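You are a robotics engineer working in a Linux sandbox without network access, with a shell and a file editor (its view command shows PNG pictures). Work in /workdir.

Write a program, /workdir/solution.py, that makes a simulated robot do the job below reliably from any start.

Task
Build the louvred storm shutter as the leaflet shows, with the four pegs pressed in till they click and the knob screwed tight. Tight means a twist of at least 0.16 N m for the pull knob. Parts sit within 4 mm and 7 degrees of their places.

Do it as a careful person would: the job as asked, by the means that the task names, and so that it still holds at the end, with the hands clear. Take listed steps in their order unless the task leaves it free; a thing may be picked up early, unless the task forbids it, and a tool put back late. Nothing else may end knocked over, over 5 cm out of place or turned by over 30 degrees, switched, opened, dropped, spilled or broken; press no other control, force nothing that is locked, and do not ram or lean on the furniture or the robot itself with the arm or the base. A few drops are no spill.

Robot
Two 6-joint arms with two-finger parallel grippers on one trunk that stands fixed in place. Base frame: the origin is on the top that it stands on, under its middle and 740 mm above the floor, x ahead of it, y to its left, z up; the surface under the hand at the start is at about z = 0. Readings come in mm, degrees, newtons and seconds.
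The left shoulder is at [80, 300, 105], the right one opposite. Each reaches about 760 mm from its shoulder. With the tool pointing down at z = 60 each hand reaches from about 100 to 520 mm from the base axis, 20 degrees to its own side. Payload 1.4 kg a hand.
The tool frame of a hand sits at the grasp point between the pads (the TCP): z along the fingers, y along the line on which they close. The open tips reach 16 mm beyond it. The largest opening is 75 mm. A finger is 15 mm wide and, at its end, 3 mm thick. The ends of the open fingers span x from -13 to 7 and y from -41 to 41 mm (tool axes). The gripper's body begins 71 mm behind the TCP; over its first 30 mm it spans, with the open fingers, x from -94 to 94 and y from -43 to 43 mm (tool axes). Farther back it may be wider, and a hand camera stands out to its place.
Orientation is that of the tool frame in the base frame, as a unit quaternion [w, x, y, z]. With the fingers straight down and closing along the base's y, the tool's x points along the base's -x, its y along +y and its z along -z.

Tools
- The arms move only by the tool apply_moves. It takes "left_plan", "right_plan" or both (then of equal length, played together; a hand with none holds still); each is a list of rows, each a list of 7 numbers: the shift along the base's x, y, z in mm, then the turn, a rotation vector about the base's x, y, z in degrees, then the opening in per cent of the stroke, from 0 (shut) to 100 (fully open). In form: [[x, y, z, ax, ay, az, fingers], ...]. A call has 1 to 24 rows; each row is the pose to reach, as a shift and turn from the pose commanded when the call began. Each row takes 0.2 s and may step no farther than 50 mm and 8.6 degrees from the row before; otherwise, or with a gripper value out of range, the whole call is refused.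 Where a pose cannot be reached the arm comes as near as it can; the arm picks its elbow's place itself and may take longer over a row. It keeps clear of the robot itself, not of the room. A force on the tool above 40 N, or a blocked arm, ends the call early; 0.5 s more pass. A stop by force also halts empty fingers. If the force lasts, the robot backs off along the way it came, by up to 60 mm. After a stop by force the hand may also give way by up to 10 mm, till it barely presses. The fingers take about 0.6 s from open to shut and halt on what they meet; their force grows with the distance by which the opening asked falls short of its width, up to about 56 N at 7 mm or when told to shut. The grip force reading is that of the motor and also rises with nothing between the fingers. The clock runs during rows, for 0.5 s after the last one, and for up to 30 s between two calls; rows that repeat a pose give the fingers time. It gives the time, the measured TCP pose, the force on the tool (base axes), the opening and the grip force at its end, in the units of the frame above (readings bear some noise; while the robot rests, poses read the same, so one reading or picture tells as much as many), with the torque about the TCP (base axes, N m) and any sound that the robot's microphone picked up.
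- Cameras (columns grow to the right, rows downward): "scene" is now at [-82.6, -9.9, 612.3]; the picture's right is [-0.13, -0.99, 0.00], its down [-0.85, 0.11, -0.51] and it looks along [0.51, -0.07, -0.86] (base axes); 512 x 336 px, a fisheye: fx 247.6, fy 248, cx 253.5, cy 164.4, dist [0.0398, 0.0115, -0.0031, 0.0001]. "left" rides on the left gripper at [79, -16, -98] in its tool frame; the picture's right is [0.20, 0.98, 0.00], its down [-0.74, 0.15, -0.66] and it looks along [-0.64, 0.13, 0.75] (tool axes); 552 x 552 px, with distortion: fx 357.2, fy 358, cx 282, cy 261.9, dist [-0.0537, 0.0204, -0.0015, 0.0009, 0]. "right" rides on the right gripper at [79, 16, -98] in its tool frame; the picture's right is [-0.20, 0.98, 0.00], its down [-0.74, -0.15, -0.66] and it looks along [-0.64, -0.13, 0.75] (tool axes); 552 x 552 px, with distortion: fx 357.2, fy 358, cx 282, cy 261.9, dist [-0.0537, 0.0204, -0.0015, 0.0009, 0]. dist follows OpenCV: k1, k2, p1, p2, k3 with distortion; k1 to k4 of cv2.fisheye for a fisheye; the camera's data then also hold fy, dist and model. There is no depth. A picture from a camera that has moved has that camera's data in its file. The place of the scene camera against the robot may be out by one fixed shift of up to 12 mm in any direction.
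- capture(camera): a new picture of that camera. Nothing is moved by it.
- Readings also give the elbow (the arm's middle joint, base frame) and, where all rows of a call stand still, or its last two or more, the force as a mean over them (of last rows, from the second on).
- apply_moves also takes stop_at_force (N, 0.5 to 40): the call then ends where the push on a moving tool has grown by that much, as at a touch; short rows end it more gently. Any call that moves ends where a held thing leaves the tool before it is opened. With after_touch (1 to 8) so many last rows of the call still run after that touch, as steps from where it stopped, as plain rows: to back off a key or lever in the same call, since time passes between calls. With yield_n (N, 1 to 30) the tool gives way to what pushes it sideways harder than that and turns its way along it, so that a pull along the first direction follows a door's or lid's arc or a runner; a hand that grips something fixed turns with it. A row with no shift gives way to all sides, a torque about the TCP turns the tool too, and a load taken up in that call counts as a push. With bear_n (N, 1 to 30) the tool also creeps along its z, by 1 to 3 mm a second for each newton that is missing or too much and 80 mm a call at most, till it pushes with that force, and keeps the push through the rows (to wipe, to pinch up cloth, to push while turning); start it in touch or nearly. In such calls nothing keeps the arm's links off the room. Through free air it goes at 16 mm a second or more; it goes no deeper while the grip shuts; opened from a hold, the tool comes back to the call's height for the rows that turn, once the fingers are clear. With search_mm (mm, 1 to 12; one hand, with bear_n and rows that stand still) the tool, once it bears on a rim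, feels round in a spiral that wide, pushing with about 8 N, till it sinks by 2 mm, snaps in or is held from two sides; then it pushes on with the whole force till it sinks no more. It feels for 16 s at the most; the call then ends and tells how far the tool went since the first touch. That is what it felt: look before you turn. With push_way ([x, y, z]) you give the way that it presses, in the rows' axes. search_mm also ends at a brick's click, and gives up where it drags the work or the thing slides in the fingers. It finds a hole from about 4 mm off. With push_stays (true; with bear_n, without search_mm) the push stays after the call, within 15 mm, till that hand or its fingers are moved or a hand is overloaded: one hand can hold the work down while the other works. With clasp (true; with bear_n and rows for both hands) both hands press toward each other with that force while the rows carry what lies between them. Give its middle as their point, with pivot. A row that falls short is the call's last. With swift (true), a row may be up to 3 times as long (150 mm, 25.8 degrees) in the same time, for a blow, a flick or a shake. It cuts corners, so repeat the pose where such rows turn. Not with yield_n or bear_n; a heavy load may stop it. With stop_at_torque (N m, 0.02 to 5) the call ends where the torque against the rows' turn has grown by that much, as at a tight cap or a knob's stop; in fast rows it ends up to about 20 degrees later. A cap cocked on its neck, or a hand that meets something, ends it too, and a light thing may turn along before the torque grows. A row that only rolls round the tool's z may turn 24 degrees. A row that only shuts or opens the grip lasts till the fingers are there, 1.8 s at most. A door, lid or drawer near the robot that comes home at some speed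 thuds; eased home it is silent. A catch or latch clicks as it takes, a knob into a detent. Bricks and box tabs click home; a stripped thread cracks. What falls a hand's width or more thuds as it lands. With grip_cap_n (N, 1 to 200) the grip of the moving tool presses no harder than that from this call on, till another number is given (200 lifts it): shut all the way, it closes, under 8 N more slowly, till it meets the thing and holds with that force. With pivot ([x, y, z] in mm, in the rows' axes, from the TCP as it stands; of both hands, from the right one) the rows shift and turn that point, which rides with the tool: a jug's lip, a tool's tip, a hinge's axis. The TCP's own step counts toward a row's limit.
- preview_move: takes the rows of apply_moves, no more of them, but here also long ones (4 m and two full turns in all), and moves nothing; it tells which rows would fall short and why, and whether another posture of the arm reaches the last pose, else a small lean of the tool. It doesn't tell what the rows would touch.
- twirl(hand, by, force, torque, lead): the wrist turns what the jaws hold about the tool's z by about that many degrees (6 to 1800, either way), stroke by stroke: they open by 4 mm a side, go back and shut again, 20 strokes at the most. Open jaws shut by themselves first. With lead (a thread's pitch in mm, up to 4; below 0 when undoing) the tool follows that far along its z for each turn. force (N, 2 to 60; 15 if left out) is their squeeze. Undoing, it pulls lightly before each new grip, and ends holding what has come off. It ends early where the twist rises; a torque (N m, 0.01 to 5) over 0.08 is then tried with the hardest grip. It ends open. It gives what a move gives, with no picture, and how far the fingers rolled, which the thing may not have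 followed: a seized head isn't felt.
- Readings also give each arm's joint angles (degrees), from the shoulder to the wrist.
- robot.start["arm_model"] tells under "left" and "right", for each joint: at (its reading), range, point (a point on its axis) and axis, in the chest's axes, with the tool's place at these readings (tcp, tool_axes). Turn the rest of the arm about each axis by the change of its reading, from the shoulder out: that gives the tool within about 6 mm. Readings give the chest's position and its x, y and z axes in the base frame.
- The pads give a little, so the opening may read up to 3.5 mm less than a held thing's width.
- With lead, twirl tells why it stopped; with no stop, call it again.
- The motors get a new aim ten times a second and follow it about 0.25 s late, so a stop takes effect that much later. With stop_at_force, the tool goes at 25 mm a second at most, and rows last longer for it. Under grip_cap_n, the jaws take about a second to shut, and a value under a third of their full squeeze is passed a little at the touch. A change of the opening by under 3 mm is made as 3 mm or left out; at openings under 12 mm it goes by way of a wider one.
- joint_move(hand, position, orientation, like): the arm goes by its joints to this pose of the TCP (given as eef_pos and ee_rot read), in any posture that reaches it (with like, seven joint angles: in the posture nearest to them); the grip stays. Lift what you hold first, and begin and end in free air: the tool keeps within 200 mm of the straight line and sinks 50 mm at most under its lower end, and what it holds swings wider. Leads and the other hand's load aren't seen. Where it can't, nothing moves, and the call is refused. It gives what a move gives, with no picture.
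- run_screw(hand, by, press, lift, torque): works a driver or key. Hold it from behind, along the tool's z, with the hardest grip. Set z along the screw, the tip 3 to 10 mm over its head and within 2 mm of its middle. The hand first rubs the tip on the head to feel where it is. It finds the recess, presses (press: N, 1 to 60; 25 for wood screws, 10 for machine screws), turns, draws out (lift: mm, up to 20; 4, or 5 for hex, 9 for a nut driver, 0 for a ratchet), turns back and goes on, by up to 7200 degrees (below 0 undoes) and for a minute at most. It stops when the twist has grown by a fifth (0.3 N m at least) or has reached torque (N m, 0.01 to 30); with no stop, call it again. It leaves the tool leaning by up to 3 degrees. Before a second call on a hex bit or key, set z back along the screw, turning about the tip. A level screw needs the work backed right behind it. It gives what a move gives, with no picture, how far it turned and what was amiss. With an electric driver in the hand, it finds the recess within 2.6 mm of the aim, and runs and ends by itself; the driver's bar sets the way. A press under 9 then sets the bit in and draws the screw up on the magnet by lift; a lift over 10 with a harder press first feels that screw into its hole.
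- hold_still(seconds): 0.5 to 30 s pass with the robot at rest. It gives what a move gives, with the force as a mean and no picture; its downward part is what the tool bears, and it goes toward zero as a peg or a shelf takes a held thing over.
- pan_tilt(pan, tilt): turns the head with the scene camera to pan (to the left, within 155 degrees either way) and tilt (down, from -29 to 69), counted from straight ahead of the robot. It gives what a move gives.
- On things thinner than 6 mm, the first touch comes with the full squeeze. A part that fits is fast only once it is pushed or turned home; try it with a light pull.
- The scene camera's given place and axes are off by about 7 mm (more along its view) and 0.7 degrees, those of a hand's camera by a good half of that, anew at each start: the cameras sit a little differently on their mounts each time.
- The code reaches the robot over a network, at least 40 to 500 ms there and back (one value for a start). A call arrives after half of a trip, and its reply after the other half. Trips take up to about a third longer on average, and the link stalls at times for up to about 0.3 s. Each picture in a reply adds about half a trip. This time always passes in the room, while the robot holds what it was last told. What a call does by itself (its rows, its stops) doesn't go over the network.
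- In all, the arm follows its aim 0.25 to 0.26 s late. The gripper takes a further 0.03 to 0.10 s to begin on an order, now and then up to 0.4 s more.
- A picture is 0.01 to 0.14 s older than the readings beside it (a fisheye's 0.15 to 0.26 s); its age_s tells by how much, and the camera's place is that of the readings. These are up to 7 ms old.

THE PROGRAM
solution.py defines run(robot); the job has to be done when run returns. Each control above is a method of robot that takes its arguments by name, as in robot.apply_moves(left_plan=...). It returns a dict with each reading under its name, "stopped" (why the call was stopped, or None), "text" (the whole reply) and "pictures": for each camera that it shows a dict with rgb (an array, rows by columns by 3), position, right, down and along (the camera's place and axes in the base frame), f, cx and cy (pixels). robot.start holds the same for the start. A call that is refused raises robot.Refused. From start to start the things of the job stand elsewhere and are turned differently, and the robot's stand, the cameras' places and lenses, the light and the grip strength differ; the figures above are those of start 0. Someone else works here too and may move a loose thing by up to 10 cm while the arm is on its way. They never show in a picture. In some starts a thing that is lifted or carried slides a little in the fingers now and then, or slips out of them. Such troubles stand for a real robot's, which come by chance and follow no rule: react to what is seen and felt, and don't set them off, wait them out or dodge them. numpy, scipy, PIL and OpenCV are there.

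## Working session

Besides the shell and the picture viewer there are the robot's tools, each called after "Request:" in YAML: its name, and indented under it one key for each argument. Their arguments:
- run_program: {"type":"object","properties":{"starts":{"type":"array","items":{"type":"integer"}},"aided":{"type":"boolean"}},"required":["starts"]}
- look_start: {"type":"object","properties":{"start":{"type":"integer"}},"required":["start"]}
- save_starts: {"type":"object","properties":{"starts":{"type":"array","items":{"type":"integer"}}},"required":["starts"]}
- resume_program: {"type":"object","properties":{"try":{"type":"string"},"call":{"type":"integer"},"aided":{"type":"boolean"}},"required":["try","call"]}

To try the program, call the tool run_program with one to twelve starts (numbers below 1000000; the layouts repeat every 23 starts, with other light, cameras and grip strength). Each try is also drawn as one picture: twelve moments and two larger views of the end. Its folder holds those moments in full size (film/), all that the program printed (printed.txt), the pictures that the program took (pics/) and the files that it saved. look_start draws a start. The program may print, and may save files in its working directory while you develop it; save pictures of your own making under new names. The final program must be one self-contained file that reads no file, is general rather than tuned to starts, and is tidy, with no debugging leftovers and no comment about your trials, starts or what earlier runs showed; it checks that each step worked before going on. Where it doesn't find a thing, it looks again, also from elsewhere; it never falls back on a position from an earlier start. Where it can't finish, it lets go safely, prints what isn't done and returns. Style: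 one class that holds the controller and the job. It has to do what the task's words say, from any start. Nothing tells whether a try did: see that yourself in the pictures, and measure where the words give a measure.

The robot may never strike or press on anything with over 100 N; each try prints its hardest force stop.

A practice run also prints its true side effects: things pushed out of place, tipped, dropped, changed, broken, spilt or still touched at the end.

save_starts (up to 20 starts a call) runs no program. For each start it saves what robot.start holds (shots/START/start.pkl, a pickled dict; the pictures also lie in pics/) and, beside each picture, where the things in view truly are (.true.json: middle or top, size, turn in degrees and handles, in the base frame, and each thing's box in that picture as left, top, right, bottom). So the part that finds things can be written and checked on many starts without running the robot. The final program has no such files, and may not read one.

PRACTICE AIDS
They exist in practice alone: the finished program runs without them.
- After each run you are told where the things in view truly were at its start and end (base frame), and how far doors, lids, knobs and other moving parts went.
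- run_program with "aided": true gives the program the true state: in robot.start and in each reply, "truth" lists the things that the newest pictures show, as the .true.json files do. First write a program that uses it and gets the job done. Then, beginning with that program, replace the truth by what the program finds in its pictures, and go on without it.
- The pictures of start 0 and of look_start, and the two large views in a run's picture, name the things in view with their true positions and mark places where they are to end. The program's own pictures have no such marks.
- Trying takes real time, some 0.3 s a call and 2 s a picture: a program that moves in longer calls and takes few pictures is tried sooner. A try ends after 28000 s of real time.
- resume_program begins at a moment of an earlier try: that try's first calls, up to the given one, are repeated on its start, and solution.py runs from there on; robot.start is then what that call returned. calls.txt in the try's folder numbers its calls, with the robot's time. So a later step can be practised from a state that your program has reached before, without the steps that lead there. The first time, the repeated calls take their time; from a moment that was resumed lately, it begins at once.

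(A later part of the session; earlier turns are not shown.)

```bash
cd /workdir/dev; cat p1_geom.py p2_vision.py
```

```text
"""Builds the louvred storm shutter: seven slats, two cover strips, four pegs and the pull knob."""
import contextlib
import itertools
import math
import re

import cv2
import numpy as np
from scipy.sparse.csgraph import dijkstra
from scipy.spatial import ConvexHull
from scipy.spatial.distance import cdist
from scipy.spatial.transform import Rotation

# ---------------------------------------------------------------- poses (4 x 4; mm and degrees)

X, Y, Z = np.eye(3)


def unit(v):
    return np.asarray(v, float) / np.linalg.norm(v)


def turn(rotvec):
    T = np.eye(4)
    T[:3, :3] = cv2.Rodrigues(np.radians(np.asarray(rotvec, float)))[0]
    return T


def shift(v):
    T = np.eye(4)
    T[:3, 3] = v
    return T


def fan(axis, angles):
    return np.array([turn(axis * degrees) for degrees in angles])


def combined(*factors):
    """All products of one pose out of each factor."""
    T = np.eye(4)[None]
    for factor in factors:
        T = (T[:, None] @ np.reshape(factor, (-1, 4, 4))).reshape(-1, 4, 4)
    return T


def random_turns(count, random):
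    T = np.tile(np.eye(4), (count, 1, 1))
    T[:, :3, :3] = Rotation.random(count, random).as_matrix()
    return T


def cross(a, b):
    return a[..., [1, 2, 0]] * b[..., [2, 0, 1]] - a[..., [2, 0, 1]] * b[..., [1, 2, 0]]


def pose_of(position, x, z):
    """The pose with this z axis whose x axis lies nearest to the given x."""
    z = unit(z)
    y = unit(cross(z, np.asarray(x, float)))
    T = shift(position)
    T[:3, :3] = np.column_stack([cross(y, z), y, z])
    return T


def inverse(T):
    I = np.eye(4)
    I[:3, :3] = T[:3, :3].T
    I[:3, 3] = -T[:3, :3].T @ T[:3, 3]
    return I


def apply(T, points):
    return np.asarray(points, float) @ T[:3, :3].T + T[:3, 3]


def nudged(T, step):
    """T shifted by step[:3] and turned about its origin by step[3:], both in the outer axes."""
    N = T.copy()
    N[:3, :3] = turn(step[3:])[:3, :3] @ T[:3, :3]
    N[:3, 3] += step[:3]
    return N


def gap(T, goal):
    """The step that nudges T onto goal."""
    rotvec = Rotation.from_matrix(goal[:3, :3] @ T[:3, :3].T).as_rotvec(degrees=True)
    return np.concatenate([goal[:3, 3] - T[:3, 3], rotvec])


def carried(offset):
    """Turns a step about one point into the same step about the point that lies offset from it."""
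    A = np.eye(6)
    A[:3, 3:] = np.radians(cross(np.eye(3), offset)).T
    return A


def spread(T, mm, degrees):
    """The covariance of a step, from its spreads along and about the axes of T."""
    R = np.kron(np.eye(2), T[:3, :3])
    return R @ np.diag(np.concatenate([np.broadcast_to(mm, 3), np.broadcast_to(degrees, 3)]) ** 2.0) @ R.T


def length(v):
    return float(np.linalg.norm(v))


def angle(a, b):
    return math.degrees(math.acos(max(-1.0, min(1.0, float(unit(a) @ unit(b))))))


def heading(v):
    return math.degrees(math.atan2(v[1], v[0]))


# ---------------------------------------------------------------- the arms

HANDS = ("left", "right")
SIDE = {"left": 1.0, "right": -1.0}
LIMITS = np.array([[-148, 173], [-88, 118], [2, 175], [-88, 88], [2, 178], [-118, 118]], float)
UPPER_ARM, FOREARM, WRIST_LINK, SHOULDER_OUT, ELBOW_STRAIGHT = 264.0, 252.25, 74.0, 20.0, 13.76
WRIST_IN_TOOL = np.array([-44.0, 0.0, -166.3])
DOWN = turn([0, 180, 0])
FOLDS = (-40, 115, 65), (-45, 108, 78)
RAISED, ASIDE = np.array([0, -26, 74, 14, 90, 0.0]), np.array([-70, *FOLDS[0], 90, 0.0])


def arm_base(hand):
    return np.array([60.0, 300.0 * SIDE[hand], 105.0])


def arm_chain(hand, q):
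    """For six joint angles: the tool's pose, a point on each joint's axis, and the axes."""
    s = SIDE[hand]
    azimuth = math.radians(-s * q[0])
    out = np.array([math.cos(azimuth), math.sin(azimuth), 0.0])
    across = np.array([-out[1], out[0], 0.0])

    def rising(degrees):
        return out * math.cos(math.radians(degrees)) + Z * math.sin(math.radians(degrees))

    pitch = 90 - q[1] - q[2] - q[3]
    shoulder = arm_base(hand) + SHOULDER_OUT * out
    elbow = shoulder + UPPER_ARM * rising(90 - q[1])
    wrist = elbow + FOREARM * rising(90 + ELBOW_STRAIGHT - q[1] - q[2])
    centre = wrist + WRIST_LINK * rising(pitch)
    swing = rising(pitch + 90)
    T = np.eye(4)
    T[:3, :3] = np.column_stack([-swing, across, rising(pitch)])
    T = turn(swing * s * (q[4] - 90)) @ T @ turn(Z * -s * q[5])
    T[:3, 3] = centre - T[:3, :3] @ WRIST_IN_TOOL
    points = np.array([arm_base(hand), shoulder, elbow, wrist, centre, centre])
    return T, points, np.array([-s * Z, across, across, across, s * swing, -s * T[:3, 2]])


def forward(hand, q):
    return arm_chain(hand, q)[0]


def jacobian(hand, q):
    """The tool's step (see gap) for one degree of each joint."""
    T, points, axes = arm_chain(hand, q)
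    return np.vstack([np.radians(cross(axes, T[:3, 3] - points)).T, axes.T])


def joints_for(hand, T):
    """The joint angles for a tool pose, or for each of an array of them; NaN beyond the arm's length."""
    s = SIDE[hand]
    wx, wy, wz = np.moveaxis(T[..., :3, :3] @ WRIST_IN_TOOL + T[..., :3, 3] - arm_base(hand), -1, 0)
    azimuth = np.arctan2(wy, wx)
    ahead, left, up = (np.moveaxis(T[..., row, :3], -1, 0) for row in range(3))
    out, across = ahead * np.cos(azimuth) + left * np.sin(azimuth), left * np.cos(azimuth) - ahead * np.sin(azimuth)
    pitch = np.arctan2(up[2], out[2])
    pitch = pitch - 2 * np.pi * (pitch > np.pi / 2)
    swing = up * np.cos(pitch) - out * np.sin(pitch)
    x = np.hypot(wx, wy) - SHOULDER_OUT - WRIST_LINK * np.cos(pitch)
    z = wz - WRIST_LINK * np.sin(pitch)
    cosine = (x * x + z * z - UPPER_ARM ** 2 - FOREARM ** 2) / (2 * UPPER_ARM * FOREARM)
    bend = np.arccos(np.where(np.abs(cosine) > 1, np.nan, cosine))
    rise = np.arctan2(z, x) + np.arctan2(FOREARM * np.sin(bend), UPPER_ARM + FOREARM * cosine)
    q = np.stack([-s * azimuth, -rise, bend, rise - bend - pitch, s * np.arcsin(np.clip(across[2], -1, 1)),
                  -s * np.arctan2(swing[1], -swing[0])], -1)
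    return np.degrees(q) + [0, 90, ELBOW_STRAIGHT, -ELBOW_STRAIGHT, 90, 0]


def joint_room(q):
    """Degrees to the nearest joint limit, or to an arm so straight or so folded that it is hard to steer."""
    leans = np.radians(np.cumsum(q[..., 1:4], -1) - [0, ELBOW_STRAIGHT, 0])
    wrist_out = SHOULDER_OUT + np.sin(leans) @ [UPPER_ARM, FOREARM, WRIST_LINK]
    room = np.minimum(q - LIMITS[:, 0], LIMITS[:, 1] - q).min(-1)
    return np.fmax(np.minimum(room, np.minimum((q[..., 2] - 16) / 2, (wrist_out - 45) / 3)), -90.0)


def cheapest_path(costs, checked_cost, patience):
    """The nodes that lead from node 0 to node 1, or None; each edge's cost is checked only when it is needed."""
    known = set()
    for _ in range(patience):
        before = dijkstra(costs, indices=0, return_predecessors=True)[1]
        if before[1] < 0:
            break
        path = [1]
        while path[0]:
            path.insert(0, int(before[path[0]]))
        fresh = [edge for edge in zip(path, path[1:]) if edge not in known]
        if not fresh:
            return path
        for edge in fresh:
            known.add(edge)
            costs[edge] = checked_cost(*edge)
            if costs[edge] == math.inf:
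                break
    return None


# ---------------------------------------------------------------- shapes and their fit to pictures

SHADES = {"brown": ["brown", "dark brown"], "yellow": ["yellow", "bright yellow"]}


def box(x, y, z):
    return np.array(list(itertools.product(x, y, z)), float)


def prism(outline, x):
    return np.array([[a, y, z] for a in x for y, z in outline], float)


def lathe(profile, centre=(0, 0), sides=20):
    """The corners of a body turned about z; profile lists (radius, z)."""
    a = np.linspace(0, 2 * np.pi, sides, endpoint=False)
    grow = 2 / (1 + math.cos(math.pi / sides))
    return np.array([[centre[0] + r * grow * math.cos(t), centre[1] + r * grow * math.sin(t), z]
                     for r, z in profile for t in a])


class Shape:
    """A rigid thing of one colour: convex solids, their edges as points, and the rims of its holes."""

    def __init__(self, colour, solids, step=3.0, holes=(), enough=25):
        self.colour, self.solids, self.corners, self.enough = colour, solids, np.vstack(solids), enough
        self.radius = np.linalg.norm(self.corners, axis=1).max()
        self.boxes = np.array([[corners.min(0), corners.max(0)] for corners in solids])
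        faces, samples = [], []
        for corners in solids:
            hull = ConvexHull(corners)
            faces.append(np.unique(hull.equations.round(5), axis=0))
            for i, j in itertools.product(range(len(hull.simplices)), range(3)):
                k = hull.neighbors[i, j]
                n1, n2 = hull.equations[i, :3], hull.equations[k, :3]
                if k > i and n1 @ n2 < 0.999:
                    a, b = corners[np.delete(hull.simplices[i], j)]
                    count = max(1, round(length(b - a) / step))
                    samples += [[a + (b - a) * (n + 0.5) / count, unit(b - a), n1, n2] for n in range(count)]
        most = max(map(len, faces))
        self.planes = np.array([np.vstack([f] + [f[:1]] * (most - len(f))) for f in faces], np.float32)
        rims = []
        for centre, radius, up in holes:
            for t in np.linspace(0, 2 * np.pi, 16, endpoint=False):
                out = np.array([math.cos(t), math.sin(t), 0.0])
                rims.append([centre + radius * out, cross(Z, out), up * Z, -out])
        self.points, self.tangents, self.left, self.right = np.array(samples + rims).transpose(1, 0, 2)
        self.rim = np.arange(len(self.points)) >= len(samples)

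    def hit(self, T, origin, rays, margin=0.0):
        """For each ray: how far it goes till it meets the shape at pose T, and the normal there."""
        normals = self.planes[..., :3] @ T[:3, :3].T.astype(np.float32)
        outside = (self.planes[..., :3] @ apply(inverse(T), origin) + self.planes[..., 3] - margin).astype(np.float32)
        slope = np.einsum("sfk,mk->sfm", normals, rays.astype(np.float32), optimize=True)
        slope[np.abs(slope) < 1e-7] = 1e-7
        reach = -outside[..., None] / slope
        entry = np.where(slope < 0, reach, -np.inf)
        near, far = entry.max(1), np.where(slope > 0, reach, np.inf).min(1)
        near[(near > far) | (near < 0)] = np.inf
        solid, each = near.argmin(0), np.arange(len(rays))
        return near[solid, each], normals[solid, entry[solid, :, each].argmax(1)]

    def footprint(self, T, cell):
        """A filter for maps seen from above that answers to the shape at T, and to nothing round it."""
        half = int(np.linalg.norm(apply(T, self.corners)[:, :2], axis=1).max() / cell) + 8
        inside = np.zeros((2 * half + 1, 2 * half + 1), np.uint8)
        for solid in self.solids:
            outline = np.round((apply(T, solid)[:, 1::-1] / cell + half) * 16).astype(np.int32)
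            cv2.fillConvexPoly(inside, cv2.convexHull(outline), 1, shift=4)
        ring = cv2.dilate(inside, np.ones((13, 13))) - cv2.dilate(inside, np.ones((7, 7)))
        return (inside / inside.sum() - ring / ring.sum()).astype(np.float32)


class Picture:
    """A camera's picture, balanced by the bench's colour, with the camera's lens and pose."""

    def __init__(self, data, pose, balance=None):
        self.pose, self.fisheye = pose, data["model"] == "fisheye"
        self.K = np.array([[data["f"], 0, data["cx"]], [0, data["fy"], data["cy"]], [0, 0, 1.0]])
        self.dist = np.asarray(data["dist"], float)
        self.rgb = cv2.GaussianBlur(data["rgb"].astype(np.float32), (0, 0), 0.6)
        self.size = np.array(self.rgb.shape[1::-1])
        log = np.log(self.rgb + 4)
        red, blue = log[..., 0] - log[..., 1], log[..., 2] - log[..., 1]
        if balance is None:
            bench = (red > 0.15) & (red < 0.55) & (blue < -0.25) & (blue > -0.75)
            balance = (0, 0, 4.7)
            if bench.any():
                balance = np.median(red[bench]) - 0.3, np.median(blue[bench]) + 0.39, np.median(log[bench, 1])
        self.balance, self.wood = balance, unit(np.exp([0.3 + balance[0], 0, balance[1] - 0.39]))
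        self.red, self.blue, self.light = red - balance[0], blue - balance[1], log[..., 1]
        self.masks = {}

    def mask(self, colour):
        """How surely each pixel has this colour, from 0 to 1."""
        if colour not in self.masks:
            def over(value, threshold, width):
                return np.clip((value - threshold) / width + 0.5, 0, 1)
            red, blue = self.red, self.blue
            if colour == "teal":
                mask = over(-red, 0.36, 0.3)
            elif colour == "yellow":
                mask = over(-blue, 0.72, 0.25)
            elif colour == "bright yellow":
                mask = self.mask("yellow") * over(self.light - self.balance[2], -0.1, 1.0)
            elif colour in ("brown", "dark brown"):
                mask = over(red + 0.77 * blue, 0.075, 0.09) * over(red, 0.14, 0.1)
                if self.fisheye or colour == "dark brown":
                    dark = over(self.balance[2] - self.light, 1.0, 0.3)
                    mask = np.maximum(mask, dark * over(red, 0.3, 0.12) * over(blue, -0.75, 0.2))
            elif colour == "wood":
                mask = over(-np.abs(red - 0.27), -0.17, 0.06) * over(-np.abs(blue + 0.4), -0.16, 0.06)
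            elif colour == "pale":
                wood = self.mask("wood")
                usual = cv2.blur(self.light * wood, (101, 101)) / (cv2.blur(wood, (101, 101)) + 1e-4)
                mask = over(self.light - usual - 2 * (red - 0.3), 0.22, 0.35) * wood
            elif colour == "bright":
                mask = self.mask("white") * over(self.light - cv2.blur(self.light, (9, 9)), 0.1, 0.25)
            elif colour == "white":
                mask = over(blue, -0.27, 0.14) * over(red, -0.16, 0.15) * over(-red, -0.2, 0.12)
            else:
                mask = over(-self.light, -4.55, 0.3) * over(blue, -0.3, 0.15) * over(red, -0.25, 0.15)
            self.masks[colour] = mask.astype(np.float32)
        return self.masks[colour]

    def project(self, points):
        """Pixels of points given in the base frame; far outside the picture for what it cannot show."""
        p = apply(inverse(self.pose), points)
        ahead = np.maximum(p[..., 2], 1e-3)
        x, y = p[..., 0] / ahead, p[..., 1] / ahead
        r2, k = x * x + y * y + 1e-12, self.dist
        if self.fisheye:
            t = np.arctan(np.sqrt(r2))
            scale = t * (1 + k[0] * t ** 2 + k[1] * t ** 4 + k[2] * t ** 6 + k[3] * t ** 8) / np.sqrt(r2)
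            x, y = x * scale, y * scale
        else:
            r2 = np.minimum(r2, 2.0)
            scale = 1 + k[0] * r2 + k[1] * r2 ** 2 + k[4] * r2 ** 3
            near = r2 < 2.0
            x, y = (x * scale + near * (2 * k[2] * x * y + k[3] * (r2 + 2 * x * x)),
                    y * scale + near * (2 * k[3] * x * y + k[2] * (r2 + 2 * y * y)))
        return np.stack([self.K[0, 0] * x + self.K[0, 2], self.K[1, 1] * y + self.K[1, 2]], -1)

    def rays(self, pixels):
        undistort = cv2.fisheye.undistortPoints if self.fisheye else cv2.undistortPoints
        flat = undistort(np.asarray(pixels, float).reshape(-1, 1, 2), self.K, self.dist)[:, 0]
        rays = np.column_stack([flat, np.ones(len(flat))]) @ self.pose[:3, :3].T
        return rays / np.linalg.norm(rays, axis=1, keepdims=True)

    def on_level(self, pixels, z):
        """Where the sight lines of these pixels meet the height z."""
        rays, eye = self.rays(pixels), self.pose[:3, 3]
        return eye + rays * ((z - eye[2]) / np.minimum(rays[:, 2], -0.02))[:, None]

    def shows(self, pixels, border=3):
        return ((pixels >= border) & (pixels <= self.size - 1 - border)).all(-1)

    def sample(self, image, pixels):
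        pixels = np.clip(pixels, -9, 9999).astype(np.float32)
        return cv2.remap(image, pixels[..., 0], pixels[..., 1], cv2.INTER_LINEAR, borderMode=cv2.BORDER_REPLICATE)

    def hidden(self, points, others, slack=1.0, margin=0.0):
        """Which points lie behind one of the others, a list of (shape, pose), grown by the margin."""
        eye = self.pose[:3, 3]
        depth = np.linalg.norm(points - eye, axis=1)
        covered = np.zeros(len(points), bool)
        for shape, T in others if len(points) else ():
            covered |= shape.hit(T, eye, (points - eye) / depth[:, None], margin)[0] < depth - slack
        return covered

    def edges(self, shape, T, others):
        """The edge points of the shape at T that can be seen: their indices and sides.

        The side is 1 or -1 for a point of the outline (which way the shape lies), and 0 for a crease.
        """
        eye = self.pose[:3, 3]
        points = apply(T, shape.points)
        depth = np.linalg.norm(points - eye, axis=1)
        sight = (points - eye) / depth[:, None]
        own = sight @ T[:3, :3]
        facing1, facing2 = (own * shape.left).sum(1), (own * shape.right).sum(1)
        sharp = (shape.left * shape.right).sum(1) < 0.6
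        wanted = np.where(shape.rim, facing1 < -0.25, (facing1 * facing2 < 0) | (sharp & (facing1 < 0)))
        across = cross(sight, shape.tangents @ T[:3, :3].T)
        sine = np.linalg.norm(across, axis=1)
        index = np.flatnonzero(wanted & (sine > 0.15) & self.shows(self.project(points)))
        if not len(index):
            return index, index
        depth, points = depth[index], points[index]
        probes = sight[index] + np.array([-2.2, -0.4, 0.4, 2.2])[:, None, None] * (
            across[index] / sine[index, None] / self.K[0, 0])
        far, normal = shape.hit(T, eye, probes.reshape(-1, 3))
        far, normal = far.reshape(4, -1), normal.reshape(4, -1, 3)
        met = np.isfinite(far)
        seen = (far[1:3] > depth - 2.5).any(0) & (far[1:3] > depth - 6).all(0) & met[1:3].any(0)
        outline = (met[0] == met[1]) & (met[2] == met[3]) & (met[1] != met[2])
        far = np.minimum(far, 1e5)
        crease = met.all(0) & ((normal[1] * normal[2]).sum(1) < 0.7) & (
            (normal[0] * normal[1]).sum(1) > 0.9) & ((normal[2] * normal[3]).sum(1) > 0.9)
        seen &= outline | (crease & (shape.colour != "dark")) | shape.rim[index]
        for other, U in others:
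            near = other.hit(U, eye, probes[[0, 3]].reshape(-1, 3))[0].reshape(2, -1)
            seen &= (near > depth - 1.5).all(0)
            if other.colour == shape.colour:
                outline &= np.isinf(near).all(0)
        side = np.where(outline, np.where(met[2], 1, -1), 0)
        return index[seen], side[seen]

    def seek_edges(self, colour, pixels, across, side, reach):
        """Looks along each normal for the edge; gives its offset in pixels and how clear it is."""
        pitch = 0.5 if reach < 8 else 1.0
        wing = round(2 / pitch)
        offsets = np.arange(-round(reach / pitch) - wing - 1, round(reach / pitch) + wing + 2) * pitch
        line = pixels[:, None] + offsets[:, None] * across[:, None]
        along = across[:, None, ::-1] * [1, -1]
        rgb = sum(self.sample(self.rgb, line + along * k) for k in (-1.2, 0, 1.2)) / 3
        if colour == "brown":  # by hue rather than by brightness, which shadows change as much
            rgb = 4 * rgb - 3.45 * (rgb @ self.wood)[..., None] * self.wood
        slope, belongs = np.linalg.norm(rgb[:, wing + 1:1 - wing] - rgb[:, wing - 1:-wing - 1], axis=2) / (2 * pitch), 0
        for shade in SHADES.get(colour, [colour]):
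            member = sum(self.sample(self.mask(shade), line + along * k) for k in (-1.2, 0, 1.2)) / 3
            before, after = member[:, :-2 * wing], member[:, 2 * wing:]
            belongs = np.maximum(belongs, np.where(side[:, None], side[:, None] * (after - before), 0.7 * np.maximum(before, after)))
        if reach < 6 and colour == "white":
            belongs = np.maximum(belongs, 0.4 * np.minimum(before, after))
        peak = (slope[:, 1:-1] >= slope[:, :-2]) & (slope[:, 1:-1] > slope[:, 2:])
        offsets = offsets[wing + 1:-wing - 1]
        clear = (belongs * slope ** 2 / (slope ** 2 + 30))[:, 1:-1] * peak
        clear *= self.shows(line[:, wing + 1:-wing - 1], 1)
        best, each = (clear * np.exp(-0.5 * (offsets / reach) ** 2)).argmax(1), np.arange(len(pixels))
        a, b, c = (slope[each, best + k] for k in range(3))
        vertex = np.clip(0.5 * (a - c) / np.minimum(a - 2 * b + c, -1e-6), -0.5, 0.5)
        return offsets[best] + vertex * pitch, clear[each, best]

    def normals(self, points, tangents):
        """Pixels of edge points and the edges' normals in the picture."""
        pixels = self.project(points)
        run = self.project(points + 0.2 * tangents) - pixels
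        run /= np.linalg.norm(run, axis=1, keepdims=True) + 1e-9
        return pixels, run[:, ::-1] * [-1, 1]

    def fit(self, shape, guess, doubt, others=(), reach=12.0, start=None):
        """Moves the shape onto the picture's edges; doubt is the covariance of the guess (see spread)."""
        T, trust = guess if start is None else start, np.linalg.inv(doubt)
        result = Fit(guess, np.zeros((6, 6)), np.zeros(1, bool), np.zeros(1, bool))
        reaches = [reach * 0.6 ** n for n in range(9) if reach * 0.6 ** n > 3] + [3.0, 2.0]
        seen_at = None
        for reach in reaches:
            if seen_at is None or np.abs(self.project(apply(T, shape.points[index])) - seen_at).max() > 2:
                index, side = self.edges(shape, T, others)
                if len(index) < 6:
                    return result
                seen_at = self.project(apply(T, shape.points[index]))
            use = (side != 0) | (reach < 6) | ((side != 0).sum() < 12)
            local, tangents = shape.points[index[use]], shape.tangents[index[use]] @ T[:3, :3].T
            pixels, across = self.normals(apply(T, local), tangents)
            offset, clear = self.seek_edges(shape.colour, pixels, across, side[use], reach)
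            found = pixels + across * offset[:, None]
            for scale in (0.5, 0.3, 0.2):
                points = apply(T, local)
                pixels = self.project(points)
                miss = ((found - pixels) * across).sum(1)
                rate = np.column_stack([((self.project(points + 0.1 * e) - pixels) * across).sum(1) * 10
                                        for e in np.eye(3)])
                J = np.hstack([rate, np.radians(cross(points - T[:3, 3], rate))])
                sigma = max(0.5, reach * scale)
                weight = clear * (clear > 0.12) / (1 + (miss / sigma) ** 2) ** 2 / sigma ** 2
                weight /= 2 + len(miss) / 60
                evidence = J.T @ (J * weight[:, None])
                T = nudged(T, np.linalg.solve(evidence + trust, J.T @ (weight * miss) + trust @ gap(T, guess)))
        good = (clear > 0.12) & (np.abs(miss) < max(1.2, 0.6 * np.median(np.linalg.norm(rate, axis=1))))
        result = Fit(T, evidence, good, np.abs(shape.tangents[index[use], 0]) < 0.7)
        result.marks = pixels, found, good, index[use], across
        return result


class Fit:
    """A fitted pose, the inverse covariance that the picture lends it, and the edge points that agree.

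    ends is their share among the edges that cross the shape's x axis, and so place a long part lengthwise;
    amiss counts the points of those edges that do not agree.
    """

    def __init__(self, pose, evidence, good, crosswise):
        self.pose, self.evidence, self.count, self.share = pose, evidence, good.sum(), good.mean()
        self.ends, self.amiss = good[crosswise].sum() / max(crosswise.sum(), 8), (~good[crosswise]).sum()

    def worth(self):
        return self.count * self.share
```

```bash
cd /workdir/dev; cat p3_things.py p4_arm.py
```

```text
# ---------------------------------------------------------------- the parts and the gripper

RAIL_TOP, COMB_TOP, COMB_FLOOR, STUD_TOP = 49.4, 41.6, 6.3, 59.0
SLOT_PITCH, SLOT_LEAN = 34.0, 40.0
PEG_STARTED, KNOB_GRIP, TIGHT = 11.8, 12.0, 0.28
PEG_HOLES = [np.array([89.25 * a, 136.2 * b, COMB_TOP]) for a in (1, -1) for b in (1, -1)]
PECKS = np.array([[0, 0], [2.3, 0], [-2.3, 0], [0, 2], [0, -2], [4.6, 0], [-4.6, 0],
                  [2.7, 2.7], [-2.7, 2.7], [-2.7, -2.7], [2.7, -2.7]])
CAMERA_MOUNT = pose_of([78.6, 16.3, -97.9], [-0.203, 0.9792, 0], [-0.6432, -0.1333, 0.754])


def frame_solids():
    """The frame, its origin on the bench under its middle, its left end towards y."""
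    def wall(slot, outline):
        return [(y - SLOT_PITCH * slot, z) for y, z in outline]

    upper = [(121.3, COMB_FLOOR - 0.01), (95.8, 36.7), (94.1, COMB_TOP)]
    lower = [(111.9, COMB_FLOOR - 0.01), (84.3, 39.2), (78.6, COMB_TOP)]
    teeth = [upper + [(149, 6), (149, COMB_TOP)], wall(6, lower) + [(-149, 6), (-149, COMB_TOP)]]
    teeth += [wall(slot, lower) + wall(slot + 1, upper) for slot in range(6)]
    solids = []
    for s in (1, -1):
        comb = [s * 78.3, s * 101]
        solids += [box([s * 100.4, s * 115], [-170, 170], [0, RAIL_TOP]),
                   box([-115, 115], [s * 148.5, s * 170], [0, RAIL_TOP]), box(comb, [-149, 149], [0, COMB_FLOOR])]
        solids += [prism(tooth, comb) for tooth in teeth]
    return solids


def gripper_solids(hand, width):
    """Fingers, carriage and body in the tool's frame; the left gripper mirrors the right one."""
    waist = [[-28.4, 0.8, -11.8], [6.7, 0.75, -11.8], [6.7, 7.5, -11.8], [-22.4, 4.8, -11.8]]
    tip = waist + [[6.7, 0, 15], [-4.2, 0, 15], [6.7, 2.8, 15], [-4.2, 2.8, 15], [-17, 0.05, 1]]
    solids = [box([-20, 6.7], np.array([-23.1, 35.4]) - width / 2, [-64, -70]), box([-94, 0], [-44, 37], [-70.8, -100])]
    for s, thick, top in ((1, 26.1, -62.2), (-1, 23.1, -65)):
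        root = waist + [[6.7, 22.9, -48.6], [6.7, thick, -56.6], [6.7, thick, top], [6.7, 4.1, top],
                        [-62.3, 3.15, -48.8], [-72.3, 4.65, top], [-30, thick - 2, top]]
        solids += [(np.array(piece) + Y * width / 2) * [1, s, 1] for piece in (tip, root)]
    return [solid * [1, -SIDE[hand], 1] for solid in solids]


def nominal_mount(hand):
    return CAMERA_MOUNT if hand == "right" else np.diag([1, -1, 1, 1.0]) @ CAMERA_MOUNT @ np.diag([-1, 1, 1, 1.0])


TIP_CORNERS = np.array([[6.7, 0, 15], [-4.2, 0, 15], [-17, 0, 1]])
PAD = np.array([0, 0, 9.0])


class Grasp:
    """A way to hold a part: the tool's pose in the part's frame, the width held, and what speaks against it."""

    def __init__(self, pose, width, cost=0.0, final=True):
        self.pose, self.width, self.cost, self.final = pose, width, cost, final
        self.opening = width + 18


def pinches(spot, down, along, depth, width, pitches, best=0, cost=0.0, final=False):
    """Grasps that reach depth beyond spot, the camera towards along and raised by each pitch.

    Only a final grasp serves to put the part in its seat; the others serve to turn it or pass it on.
    """
    grasps = []
    for pitch in pitches:
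        c, s = math.cos(math.radians(pitch)), math.sin(math.radians(pitch))
        T = pose_of(spot, along * c - down * s, down * c + along * s) @ shift(-PAD)
        T = shift(down * (depth - ((apply(T, TIP_CORNERS) - spot) @ down).max())) @ T
        grasps.append(Grasp(T, width, cost + (pitch - best) ** 2 / 500, final))
    return grasps


class Kind(Shape):
    """A kind of thing to be found: how many there are, and the poses in which one can lie on the bench.

    A part also has the turns that leave it looking the same, and its grasps.
    """

    def __init__(self, name, count, colour, solids, rests=(np.eye(4),), turns=(np.eye(4),), grasps=(), **options):
        super().__init__(colour, solids, **options)
        self.name, self.count, self.turns, self.grasps = name, count, np.array(turns), grasps
        self.rests = [shift(-Z * apply(T, self.corners)[:, 2].min()) @ T for T in rests]
        self.round = len(turns) > 4


FLIPS, ROLLS = [np.eye(4), turn(X * 180), turn(Y * 180), turn(Z * 180)], fan(Z, range(0, 360, 15))
FRAME = Kind("frame", 1, "teal", frame_solids(), step=4.0, holes=[(hole, 4.4, 1) for hole in PEG_HOLES])
SLAT = Kind("slat", 7, "white", [box([-98.5, 98.5], [-2.8, 2.8], [-20.6, 20.6])], fan(X, (90, 0)), FLIPS,
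            pinches(np.array([43.5, 0, 20.5]), -Z, X, 16, 6, range(-50, 31, 10), -5, final=True)
            + pinches(np.array([18, 0, 20.5]), -Z, X, 16, 6, range(-20, 21, 10), cost=2.5, final=True)
            + pinches(np.array([-20, 0, 20.5]), -Z, X, 16, 6, range(-20, 21, 20), cost=2.5)
            + pinches(np.array([43.5, 3, 0]), -Y, X, 5, 41, range(-45, 31, 15)), enough=15)
STRIP = Kind("cover strip", 2, "yellow", [box([-147, 147], [-10, 10], [-6.1, 6.1])], fan(X, (0, 90)), FLIPS,
             pinches(np.array([85, 0, 6]), -Z, X, 5.5, 20, range(-30, 31, 10), final=True)
             + pinches(np.array([45, 0, 6]), -Z, X, 10, 20, range(-45, 31, 15))
             + pinches(np.array([45, 10, 0]), -Y, X, 14, 12, range(-45, 31, 15))
             + pinches(np.array([132, 0, 6]), -Z, X, 10, 20, (-48, -35, -20, 0, 20), -20, cost=2)
             + pinches(np.array([132, 10, 0]), -Y, X, 14, 12, (-48, -35, -20, 0, 20), -20, cost=2)
             + [Grasp(turn(X * slant) @ grasp.pose, 21, 4, False) for slant in (-16, 16) for x in (45, 132)
                for grasp in pinches(np.array([x, 0, 6]), -Z, X, 7.5, 20, (-35, -15))],
             holes=[(np.array([x, 0, 6.1 * up]), 4.5, up) for x in (-136.2, 136.2) for up in (1, -1)])
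PEG = Kind("peg", 4, "brown", [lathe([(8, -7.6), (8, 5), (5.5, 8)]), lathe([(2.6, -33), (4, -29.3), (4, -7)])],
           fan(Y, (-90, 180)), ROLLS,
           pinches(np.array([8, 0, -1]), -X, -Z, 15, 16, (30, 35), 35, final=True)
           + pinches(np.array([8, 0, -1]), -X, Z, 15, 16, (-40, -44, -48), -40, final=True)
           + pinches(np.array([8, 0, -1]), -X, -Z, 15, 16, (-48, *range(-40, 21, 10)))
           + pinches(np.array([8, 0, -1]), -X, Z, 15, 16, range(-30, 31, 10))
           + pinches(np.array([8, 0, -12.5]), -X, Y, 15, 41, (-48, *range(-40, 31, 10)), cost=1.5)
           + pinches(np.array([8, 0, -12.5]), -X, -Y, 15, 41, (-48, *range(-40, 31, 10)), cost=1.5)
           + pinches(np.array([8, 0, -27]), -X, -Z, 15, 8, (-49,), cost=3)
           + [grasp for s in (1, -1) for grasp in pinches(np.array([8, 5 * s, -12.5]), -X, s * Y, 12, 41, (-50.5,), cost=5)]
           + [Grasp(turn(X * slew) @ grasp.pose, 18, grasp.cost + 2.5, False) for slew in (-25, 25) for s in (1, -1)
              for grasp in pinches(np.array([8, 0, -1]), -X, s * Z, 15, 16, range(-30, 31, 10))],
           step=1.5, enough=12)
PEG_PRESSES = pinches(np.array([0, 0, 8]), -Z, X, 11, 16, range(-40, 11, 10))
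KNOB = Kind("knob", 1, "yellow", [lathe([(14, -0.2), (14, 10), (8.6, 14)]), lathe([(9, -14), (9, 0.5)])],
            fan(Y, (0, -70, 180)), ROLLS,
            pinches(np.array([0, 0, 5]), -Z, X, 7, 28, (0,), final=True)
            + pinches(np.array([0, 0, 5]), -Z, X, 10, 28, (-51, -48, *range(-45, 46, 10)), cost=0.3)
            + pinches(np.array([0, 0, 5]), Z, X, 7.5, 28, range(-45, 41, 15), cost=0.3),
            step=1.5, enough=15)
PARTS = SLAT, STRIP, PEG, KNOB
# For a part let go in its seat, in its own axes: how well its place is known, and how far off it may be (mm, degrees).
SEATED = {SLAT: (([0.7, 0.7, 2], [1, 1.5, 0.5]), [25, 4, 3.5, 12, 2.5, 3]),
          STRIP: (([2, 2, 0.5], [0.5, 0.2, 0.5]), [3, 4, 2.5, 4, 4, 4]),
          PEG: (([2, 2, 3], 3), [6, 6, 16, 10, 10, 10]),
          KNOB: (([1, 1, 2], 2), [3, 3, 9, 8, 8, 8])}
RACK_SLOTS = [shift([0, 31 * n, 28.5]) for n in range(-3, 4)]
RACK = Kind("rack of slats", 1, "white", [apply(slot, SLAT.corners) for slot in RACK_SLOTS], step=4.0)
RACK.rests = [np.eye(4)]
BLOCK = Kind("peg block", 1, "pale", [box([-95, 95], [-25, 25], [0, 22])])
REST = Kind("rest", 1, "pale", [box([x - 8, x + 8], [-50, 50], [0, 14]) for x in (-90, 90)]
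            + [box([-90, 90], [-8, 8], [0, 10])])
LEAFLET = Shape("white", [box([-215, 215], [-5, 120], [0, 312])], 1000.0)
HOLDER = Shape("pale", [box([-70, 70], [-111, 111], [0, 22])])
BATTENS = Shape("pale", [box([s * 115, s * 131], [-95, 95], [0, 20]) for s in (1, -1)]
                + [box([-65, 65], [s * 170, s * 186], [0, 20]) for s in (1, -1)], 100.0)
STUD = Shape("dark", [box([-4, 4], [155, 163], [RAIL_TOP, STUD_TOP])])
WALL = Shape("wood", [box([-900, 900], [-100, 0], [0, 900])], 1000.0)
TRUNK = Shape("dark", [box([-120, 25], [-44, 44], [0, 700])]
              + [box([5, 115], [y - 55, y + 55], [0, 88]) for y in (-300, 300)], 100.0)
GUARDED = Shape("dark", [box([-135, 55], [-73, 73], [0, 700])]
                + [box([60 - x, 60 + x], [side - y, side + y], [-60, z]) for side in (-300, 300)
                   for x, y, z in ((80, 129, 60), (57, 57, 117))], 1000.0)

CELL = 2.0
MAP = np.stack(np.meshgrid(np.arange(-80, 780, CELL), np.arange(-1100, 1100, CELL), 0, indexing="ij"), -1)[:, :, 0]


# ---------------------------------------------------------------- what is known of an arm and of the room

FINGER_BALLS = np.array(
    [[x, r, z, r] for x, z, r in (
        (5.3, 13.6, 1.4), (1.2, 13.6, 1.4), (-3.4, 13.6, 1.4), (4.6, 7, 2.1), (-2, 7, 2.1), (-9, 7, 1.8), (4, 0, 2.7),
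        (-6, 0, 2.5), (-15, 0, 2), (3.3, -9, 3.5), (-10, -9, 3.1), (-22.5, -9, 2.8), (1.2, -20, 5.5), (-14, -20, 4.5),
        (-31, -21, 4), (-1.5, -32, 8), (-22, -32, 6), (-44, -35, 5.5), (-4.5, -46, 11), (-28, -46, 9), (-57, -45, 7),
        (-6, -58, 13), (-35, -58, 11), (-71, -54, 9))] + [[-89, y, -57, 5] for y in (7, 18)])
BODY_BALLS = np.array([[x, y, -87, 17] for x in (-16, -47, -78) for y in (-28, 0, 28)]
                      + [[-44, 0, z, 38] for z in (-118, -145, -172)]
                      + [[15, 4, -117, 11], [48, 10, -112, 11], [86, 17, -107, 19]], float)
TOOL_BALLS = 2 * len(FINGER_BALLS) + len(BODY_BALLS)
LINK_BALLS = [(4, 3, 0.5, 36), (4, 3, 1, 38), (3, 2, 0.2, 34), (3, 2, 0.4, 34), (3, 2, 0.6, 36), (3, 2, 0.8, 42),
              (3, 2, 1, 50), (2, 1, 0.25, 42), (2, 1, 0.5, 40), (2, 1, 0.75, 40), (2, 1, 1, 48)]


def gravity_torques(hand, q):
    """The torque (N m) that the arm's weight puts on each joint."""
    T, points, axes = arm_chain(hand, q)
    centres = np.vstack([(points[1:4] + points[2:5]) / 2, points[4], apply(T, [0, 0, -110])])
    weights = np.triu(np.ones((6, 5)), -1) * [1.2, 1.0, 0.45, 0.4, 0.9] * -9.81e-3
    moments = weights @ centres - weights.sum(1)[:, None] * points
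    return (cross(moments, Z) * axes).sum(1)


def tool_balls(hand, width, T):
    """Balls (x, y, z, radius) that fill the gripper at the pose T."""
    finger = FINGER_BALLS + [0, width / 2, 0, 0]
    balls = np.vstack([finger, finger * [1, -1, 1, 1], BODY_BALLS * [1, -SIDE[hand], 1, 1]])
    balls[:, :3] = apply(T, balls[:, :3])
    return balls


def steepest(T):
    """The steepest way up for a tool at T in the plane of its pads."""
    return unit(Z - T[:3, 1] * T[2, 1])


def between(balls, others):
    """The least gap between two sets of balls."""
    return float((cdist(balls[:, :3], others[:, :3]) - balls[:, 3:] - others[:, 3]).min())


class Thing:
    """Something on the bench: its shape and where it is taken to be.

    It is real once a hand's camera has seen it, sure while it should still be there, shaky if that view was poor.
    """

    def __init__(self, shape, pose):
        self.shape, self.pose, self.score = shape, pose, 0.0
        self.real = self.sure = self.shaky = False

    def lowest(self):
        return apply(self.pose, self.shape.corners)[:, 2].min()

    def bounds(self):
        return apply(self.pose, self.shape.boxes.reshape(-1, 3))

    def doubt(self, mm):
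        """The covariance of its pose if its points may be off by about so much, but not off the bench."""
        squares = self.shape.corners ** 2
        levers = np.sqrt((squares.sum(1)[:, None] - squares).max(0))
        degrees = np.minimum(np.degrees(0.6 * mm / levers), 12 if self.shape.round else 3)
        if self.shape not in PARTS:
            return spread(self.pose, [mm, mm, 0.4], degrees * [0.05, 0.05, 1])
        doubt = spread(self.pose, mm, degrees)
        if self.lowest() < 1.5 and self.shape.round:
            doubt[2, 2] = 0.1
        return doubt

    def ground(self):
        """Lifts each end that seems sunk into the bench."""
        heights = apply(self.pose, self.shape.corners)[:, 2]
        ahead, behind = (min(heights[self.shape.corners[:, 0] * s > 0].min(), 0) for s in (1, -1))
        tilt = cross(self.pose[:3, 0], Z) * math.degrees((behind - ahead) / (2 * self.shape.radius))
        self.pose = nudged(self.pose, np.append(np.zeros(3), tilt))
        self.pose[2, 3] -= min(self.lowest(), 0)


class Arm:
    """An arm's readings, command and load, with running estimates of its friction and of its errors.

    The errors are the state of a Kalman filter, six numbers each: joint offsets, a share of them that
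    changes with posture, the joints' give under gravity, the step of the base and the step of the tool.
    """
    SPREADS = np.array([[1.5] * 6, [0.12] * 6, [0.01, 0.08, 0.08, 0.25, 0.3, 0.1], [10, 10, 5, 1, 1, 1],
                        [1, 1, 1, 0.3, 0.3, 0.3]])
    FRICTION = np.array([0.46, 0.45, 1.0, 1.45, 1.25, 1.0])
    SAG = np.array([0, -0.17, -0.17, 0, 0, 0])
    STIFFNESS = np.array([80.0, 80.0, 80.0, 10.0, 10.0, 10.0])
    BACKLASH = np.array([0.18, 0.06, 0.04, 0.06, 0.08, 0.06])

    def __init__(self, hand):
        self.hand, self.mount = hand, nominal_mount(hand)
        self.errors, self.doubt = np.zeros((5, 6)), np.diag(self.SPREADS.ravel() ** 2)
        self.errors[2, 3:5] = 0.55
        self.base = self.tool = np.eye(4)
        self.q = self.aim = self.load = self.hold = self.grasp = None
        self.way, self.extra_lag = np.zeros(6), np.zeros((2, 6))
        self.width = self.opening = 75.0
        self.aim_known, self.barred, self.views, self.trail = False, [], [], []

    def read(self, q, width):
        moved = np.abs(q - (q if self.q is None else self.q)).sum()
        if moved > 0.3:
            keep = np.ones((5, 6))
            keep[1] = 0.8 * math.exp(-moved / 60)
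            self.errors *= keep
            self.doubt *= np.outer(keep, keep)
            self.doubt += np.diag(((1 - keep ** 2) * self.SPREADS ** 2).ravel())
        self.q, self.width = q, width
        self.carry()

    def carry(self):
        if self.load:
            self.load.pose = self.pose() @ self.hold

    def bend(self, q):
        offset, drift, give = self.errors[:3]
        return offset + drift + give * gravity_torques(self.hand, q + offset) - self.BACKLASH * self.way

    def pose(self):
        return self.base @ forward(self.hand, self.q + self.bend(self.q)) @ self.tool

    def joints(self, T, rough=False):
        """The readings at which the tool truly has this pose; rough ones can be had for an array of poses."""
        q = joints_for(self.hand, inverse(self.base) @ T @ inverse(self.tool))
        return q - (self.errors[0] if rough or np.isnan(q).any() else self.bend(q - self.errors[0]))

    def slopes(self, point):
        """The step, about this point, that the tool makes for one unit of each error."""
        T = self.pose()
        J = jacobian(self.hand, self.q + self.errors[0])
        return carried(point - T[:3, 3]) @ np.hstack([
            J, J, J * gravity_torques(self.hand, self.q), carried(T[:3, 3] - arm_base(self.hand)),
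            np.kron(np.eye(2), T[:3, :3])])

    def correct(self, change):
        self.errors += change.reshape(5, 6)
        self.base = nudged(shift(arm_base(self.hand)), self.errors[3]) @ shift(-arm_base(self.hand))
        self.tool = nudged(np.eye(4), self.errors[4])
        self.carry()

    def lag(self, q, way):
        """By how much each joint's command has to lead it when it turns that way."""
        friction = self.FRICTION + [0, 0.115 * abs(gravity_torques(self.hand, q)[1]), 0, 0, 0, 0]
        return self.SAG + way * (friction + np.where(way > 0, *self.extra_lag))

    def learn_lag(self, goal, moving):
        short = np.clip((goal - self.q) * self.way, -0.4, 0.4) * moving
        self.extra_lag += 0.55 * short * np.array([self.way > 0, self.way < 0])
        self.extra_lag = np.clip(self.extra_lag, -0.6 * self.FRICTION, 0.9 * self.FRICTION)

    def balls(self, q, width, load=None):
        """Balls (x, y, z, radius) that fill the gripper, the arm and, last, the load (shape, pose in hand)."""
        T, points, _ = arm_chain(self.hand, q + self.errors[0] + self.errors[1])
        balls = [tool_balls(self.hand, width, T @ self.tool),
                 [[*(points[a] + (points[b] - points[a]) * f), r] for a, b, f, r in LINK_BALLS]]
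        if load:
            outline = apply(T @ self.tool @ load[1], load[0].points[::1 + len(load[0].points) // 30])
            balls.append(np.column_stack([outline, np.zeros(len(outline))]))
        balls = np.vstack(balls)
        balls[:, :3] = apply(self.base, balls[:, :3])
        return balls

    def play_in_grip(self, pose, mm, degrees):
        """The covariance of a load's pose if it may slide along the pads, and tilt and swivel between them."""
        T = self.pose()
        lever = carried(pose[:3, 3] - apply(T, PAD))
        return lever @ spread(T, [mm, 0.3, mm], [*degrees, 0.4]) @ lever.T

    def cargo(self):
        return self.load and (self.load.shape, self.hold)


class Room:
    """The obstacles that one arm has to mind: boxes round things, the bench, and balls of the other arm."""

    def __init__(self, arm, things, balls=None, margin=0.0):
        boxes = [(inverse(thing.pose), low, high) for thing in things for low, high in thing.shape.boxes]
        self.axes = np.vstack([T[:3, :3] for T, _, _ in boxes]).T
        self.middles = np.concatenate([(low + high) / 2 - T[:3, 3] for T, low, high in boxes])
        self.halves = np.concatenate([(high - low) / 2 for _, low, high in boxes])
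        self.arm, self.other, self.margin = arm, balls, margin

    def distances(self, points):
        """From each point to the nearest box; below zero within one."""
        beyond = (np.abs(points @ self.axes - self.middles) - self.halves).reshape(len(points), -1, 3)
        return (np.sqrt((np.maximum(beyond, 0) ** 2).sum(2)) + np.minimum(beyond.max(2), 0)).min(1)

    def clearance(self, q, width, load=None):
        """The least gap round the arm at these joint angles; the fingertips may brush the bench."""
        balls = self.arm.balls(q, width, load)
        arm_end = TOOL_BALLS + len(LINK_BALLS)
        own, moving = balls[arm_end - 3:arm_end], np.delete(balls, range(TOOL_BALLS, arm_end), 0)
        free = np.delete(balls, [arm_end - 2, arm_end - 1], 0)
        heights, fingers = free[:, 2] - free[:, 3], 2 * len(FINGER_BALLS)
        least = min((self.distances(free[:, :3]) - free[:, 3]).min(), 4 * (heights[:fingers].min() + 2),
                    heights[fingers:].min(), between(moving, own))
        return least if self.other is None else min(least, between(balls, self.other) - self.margin)
```

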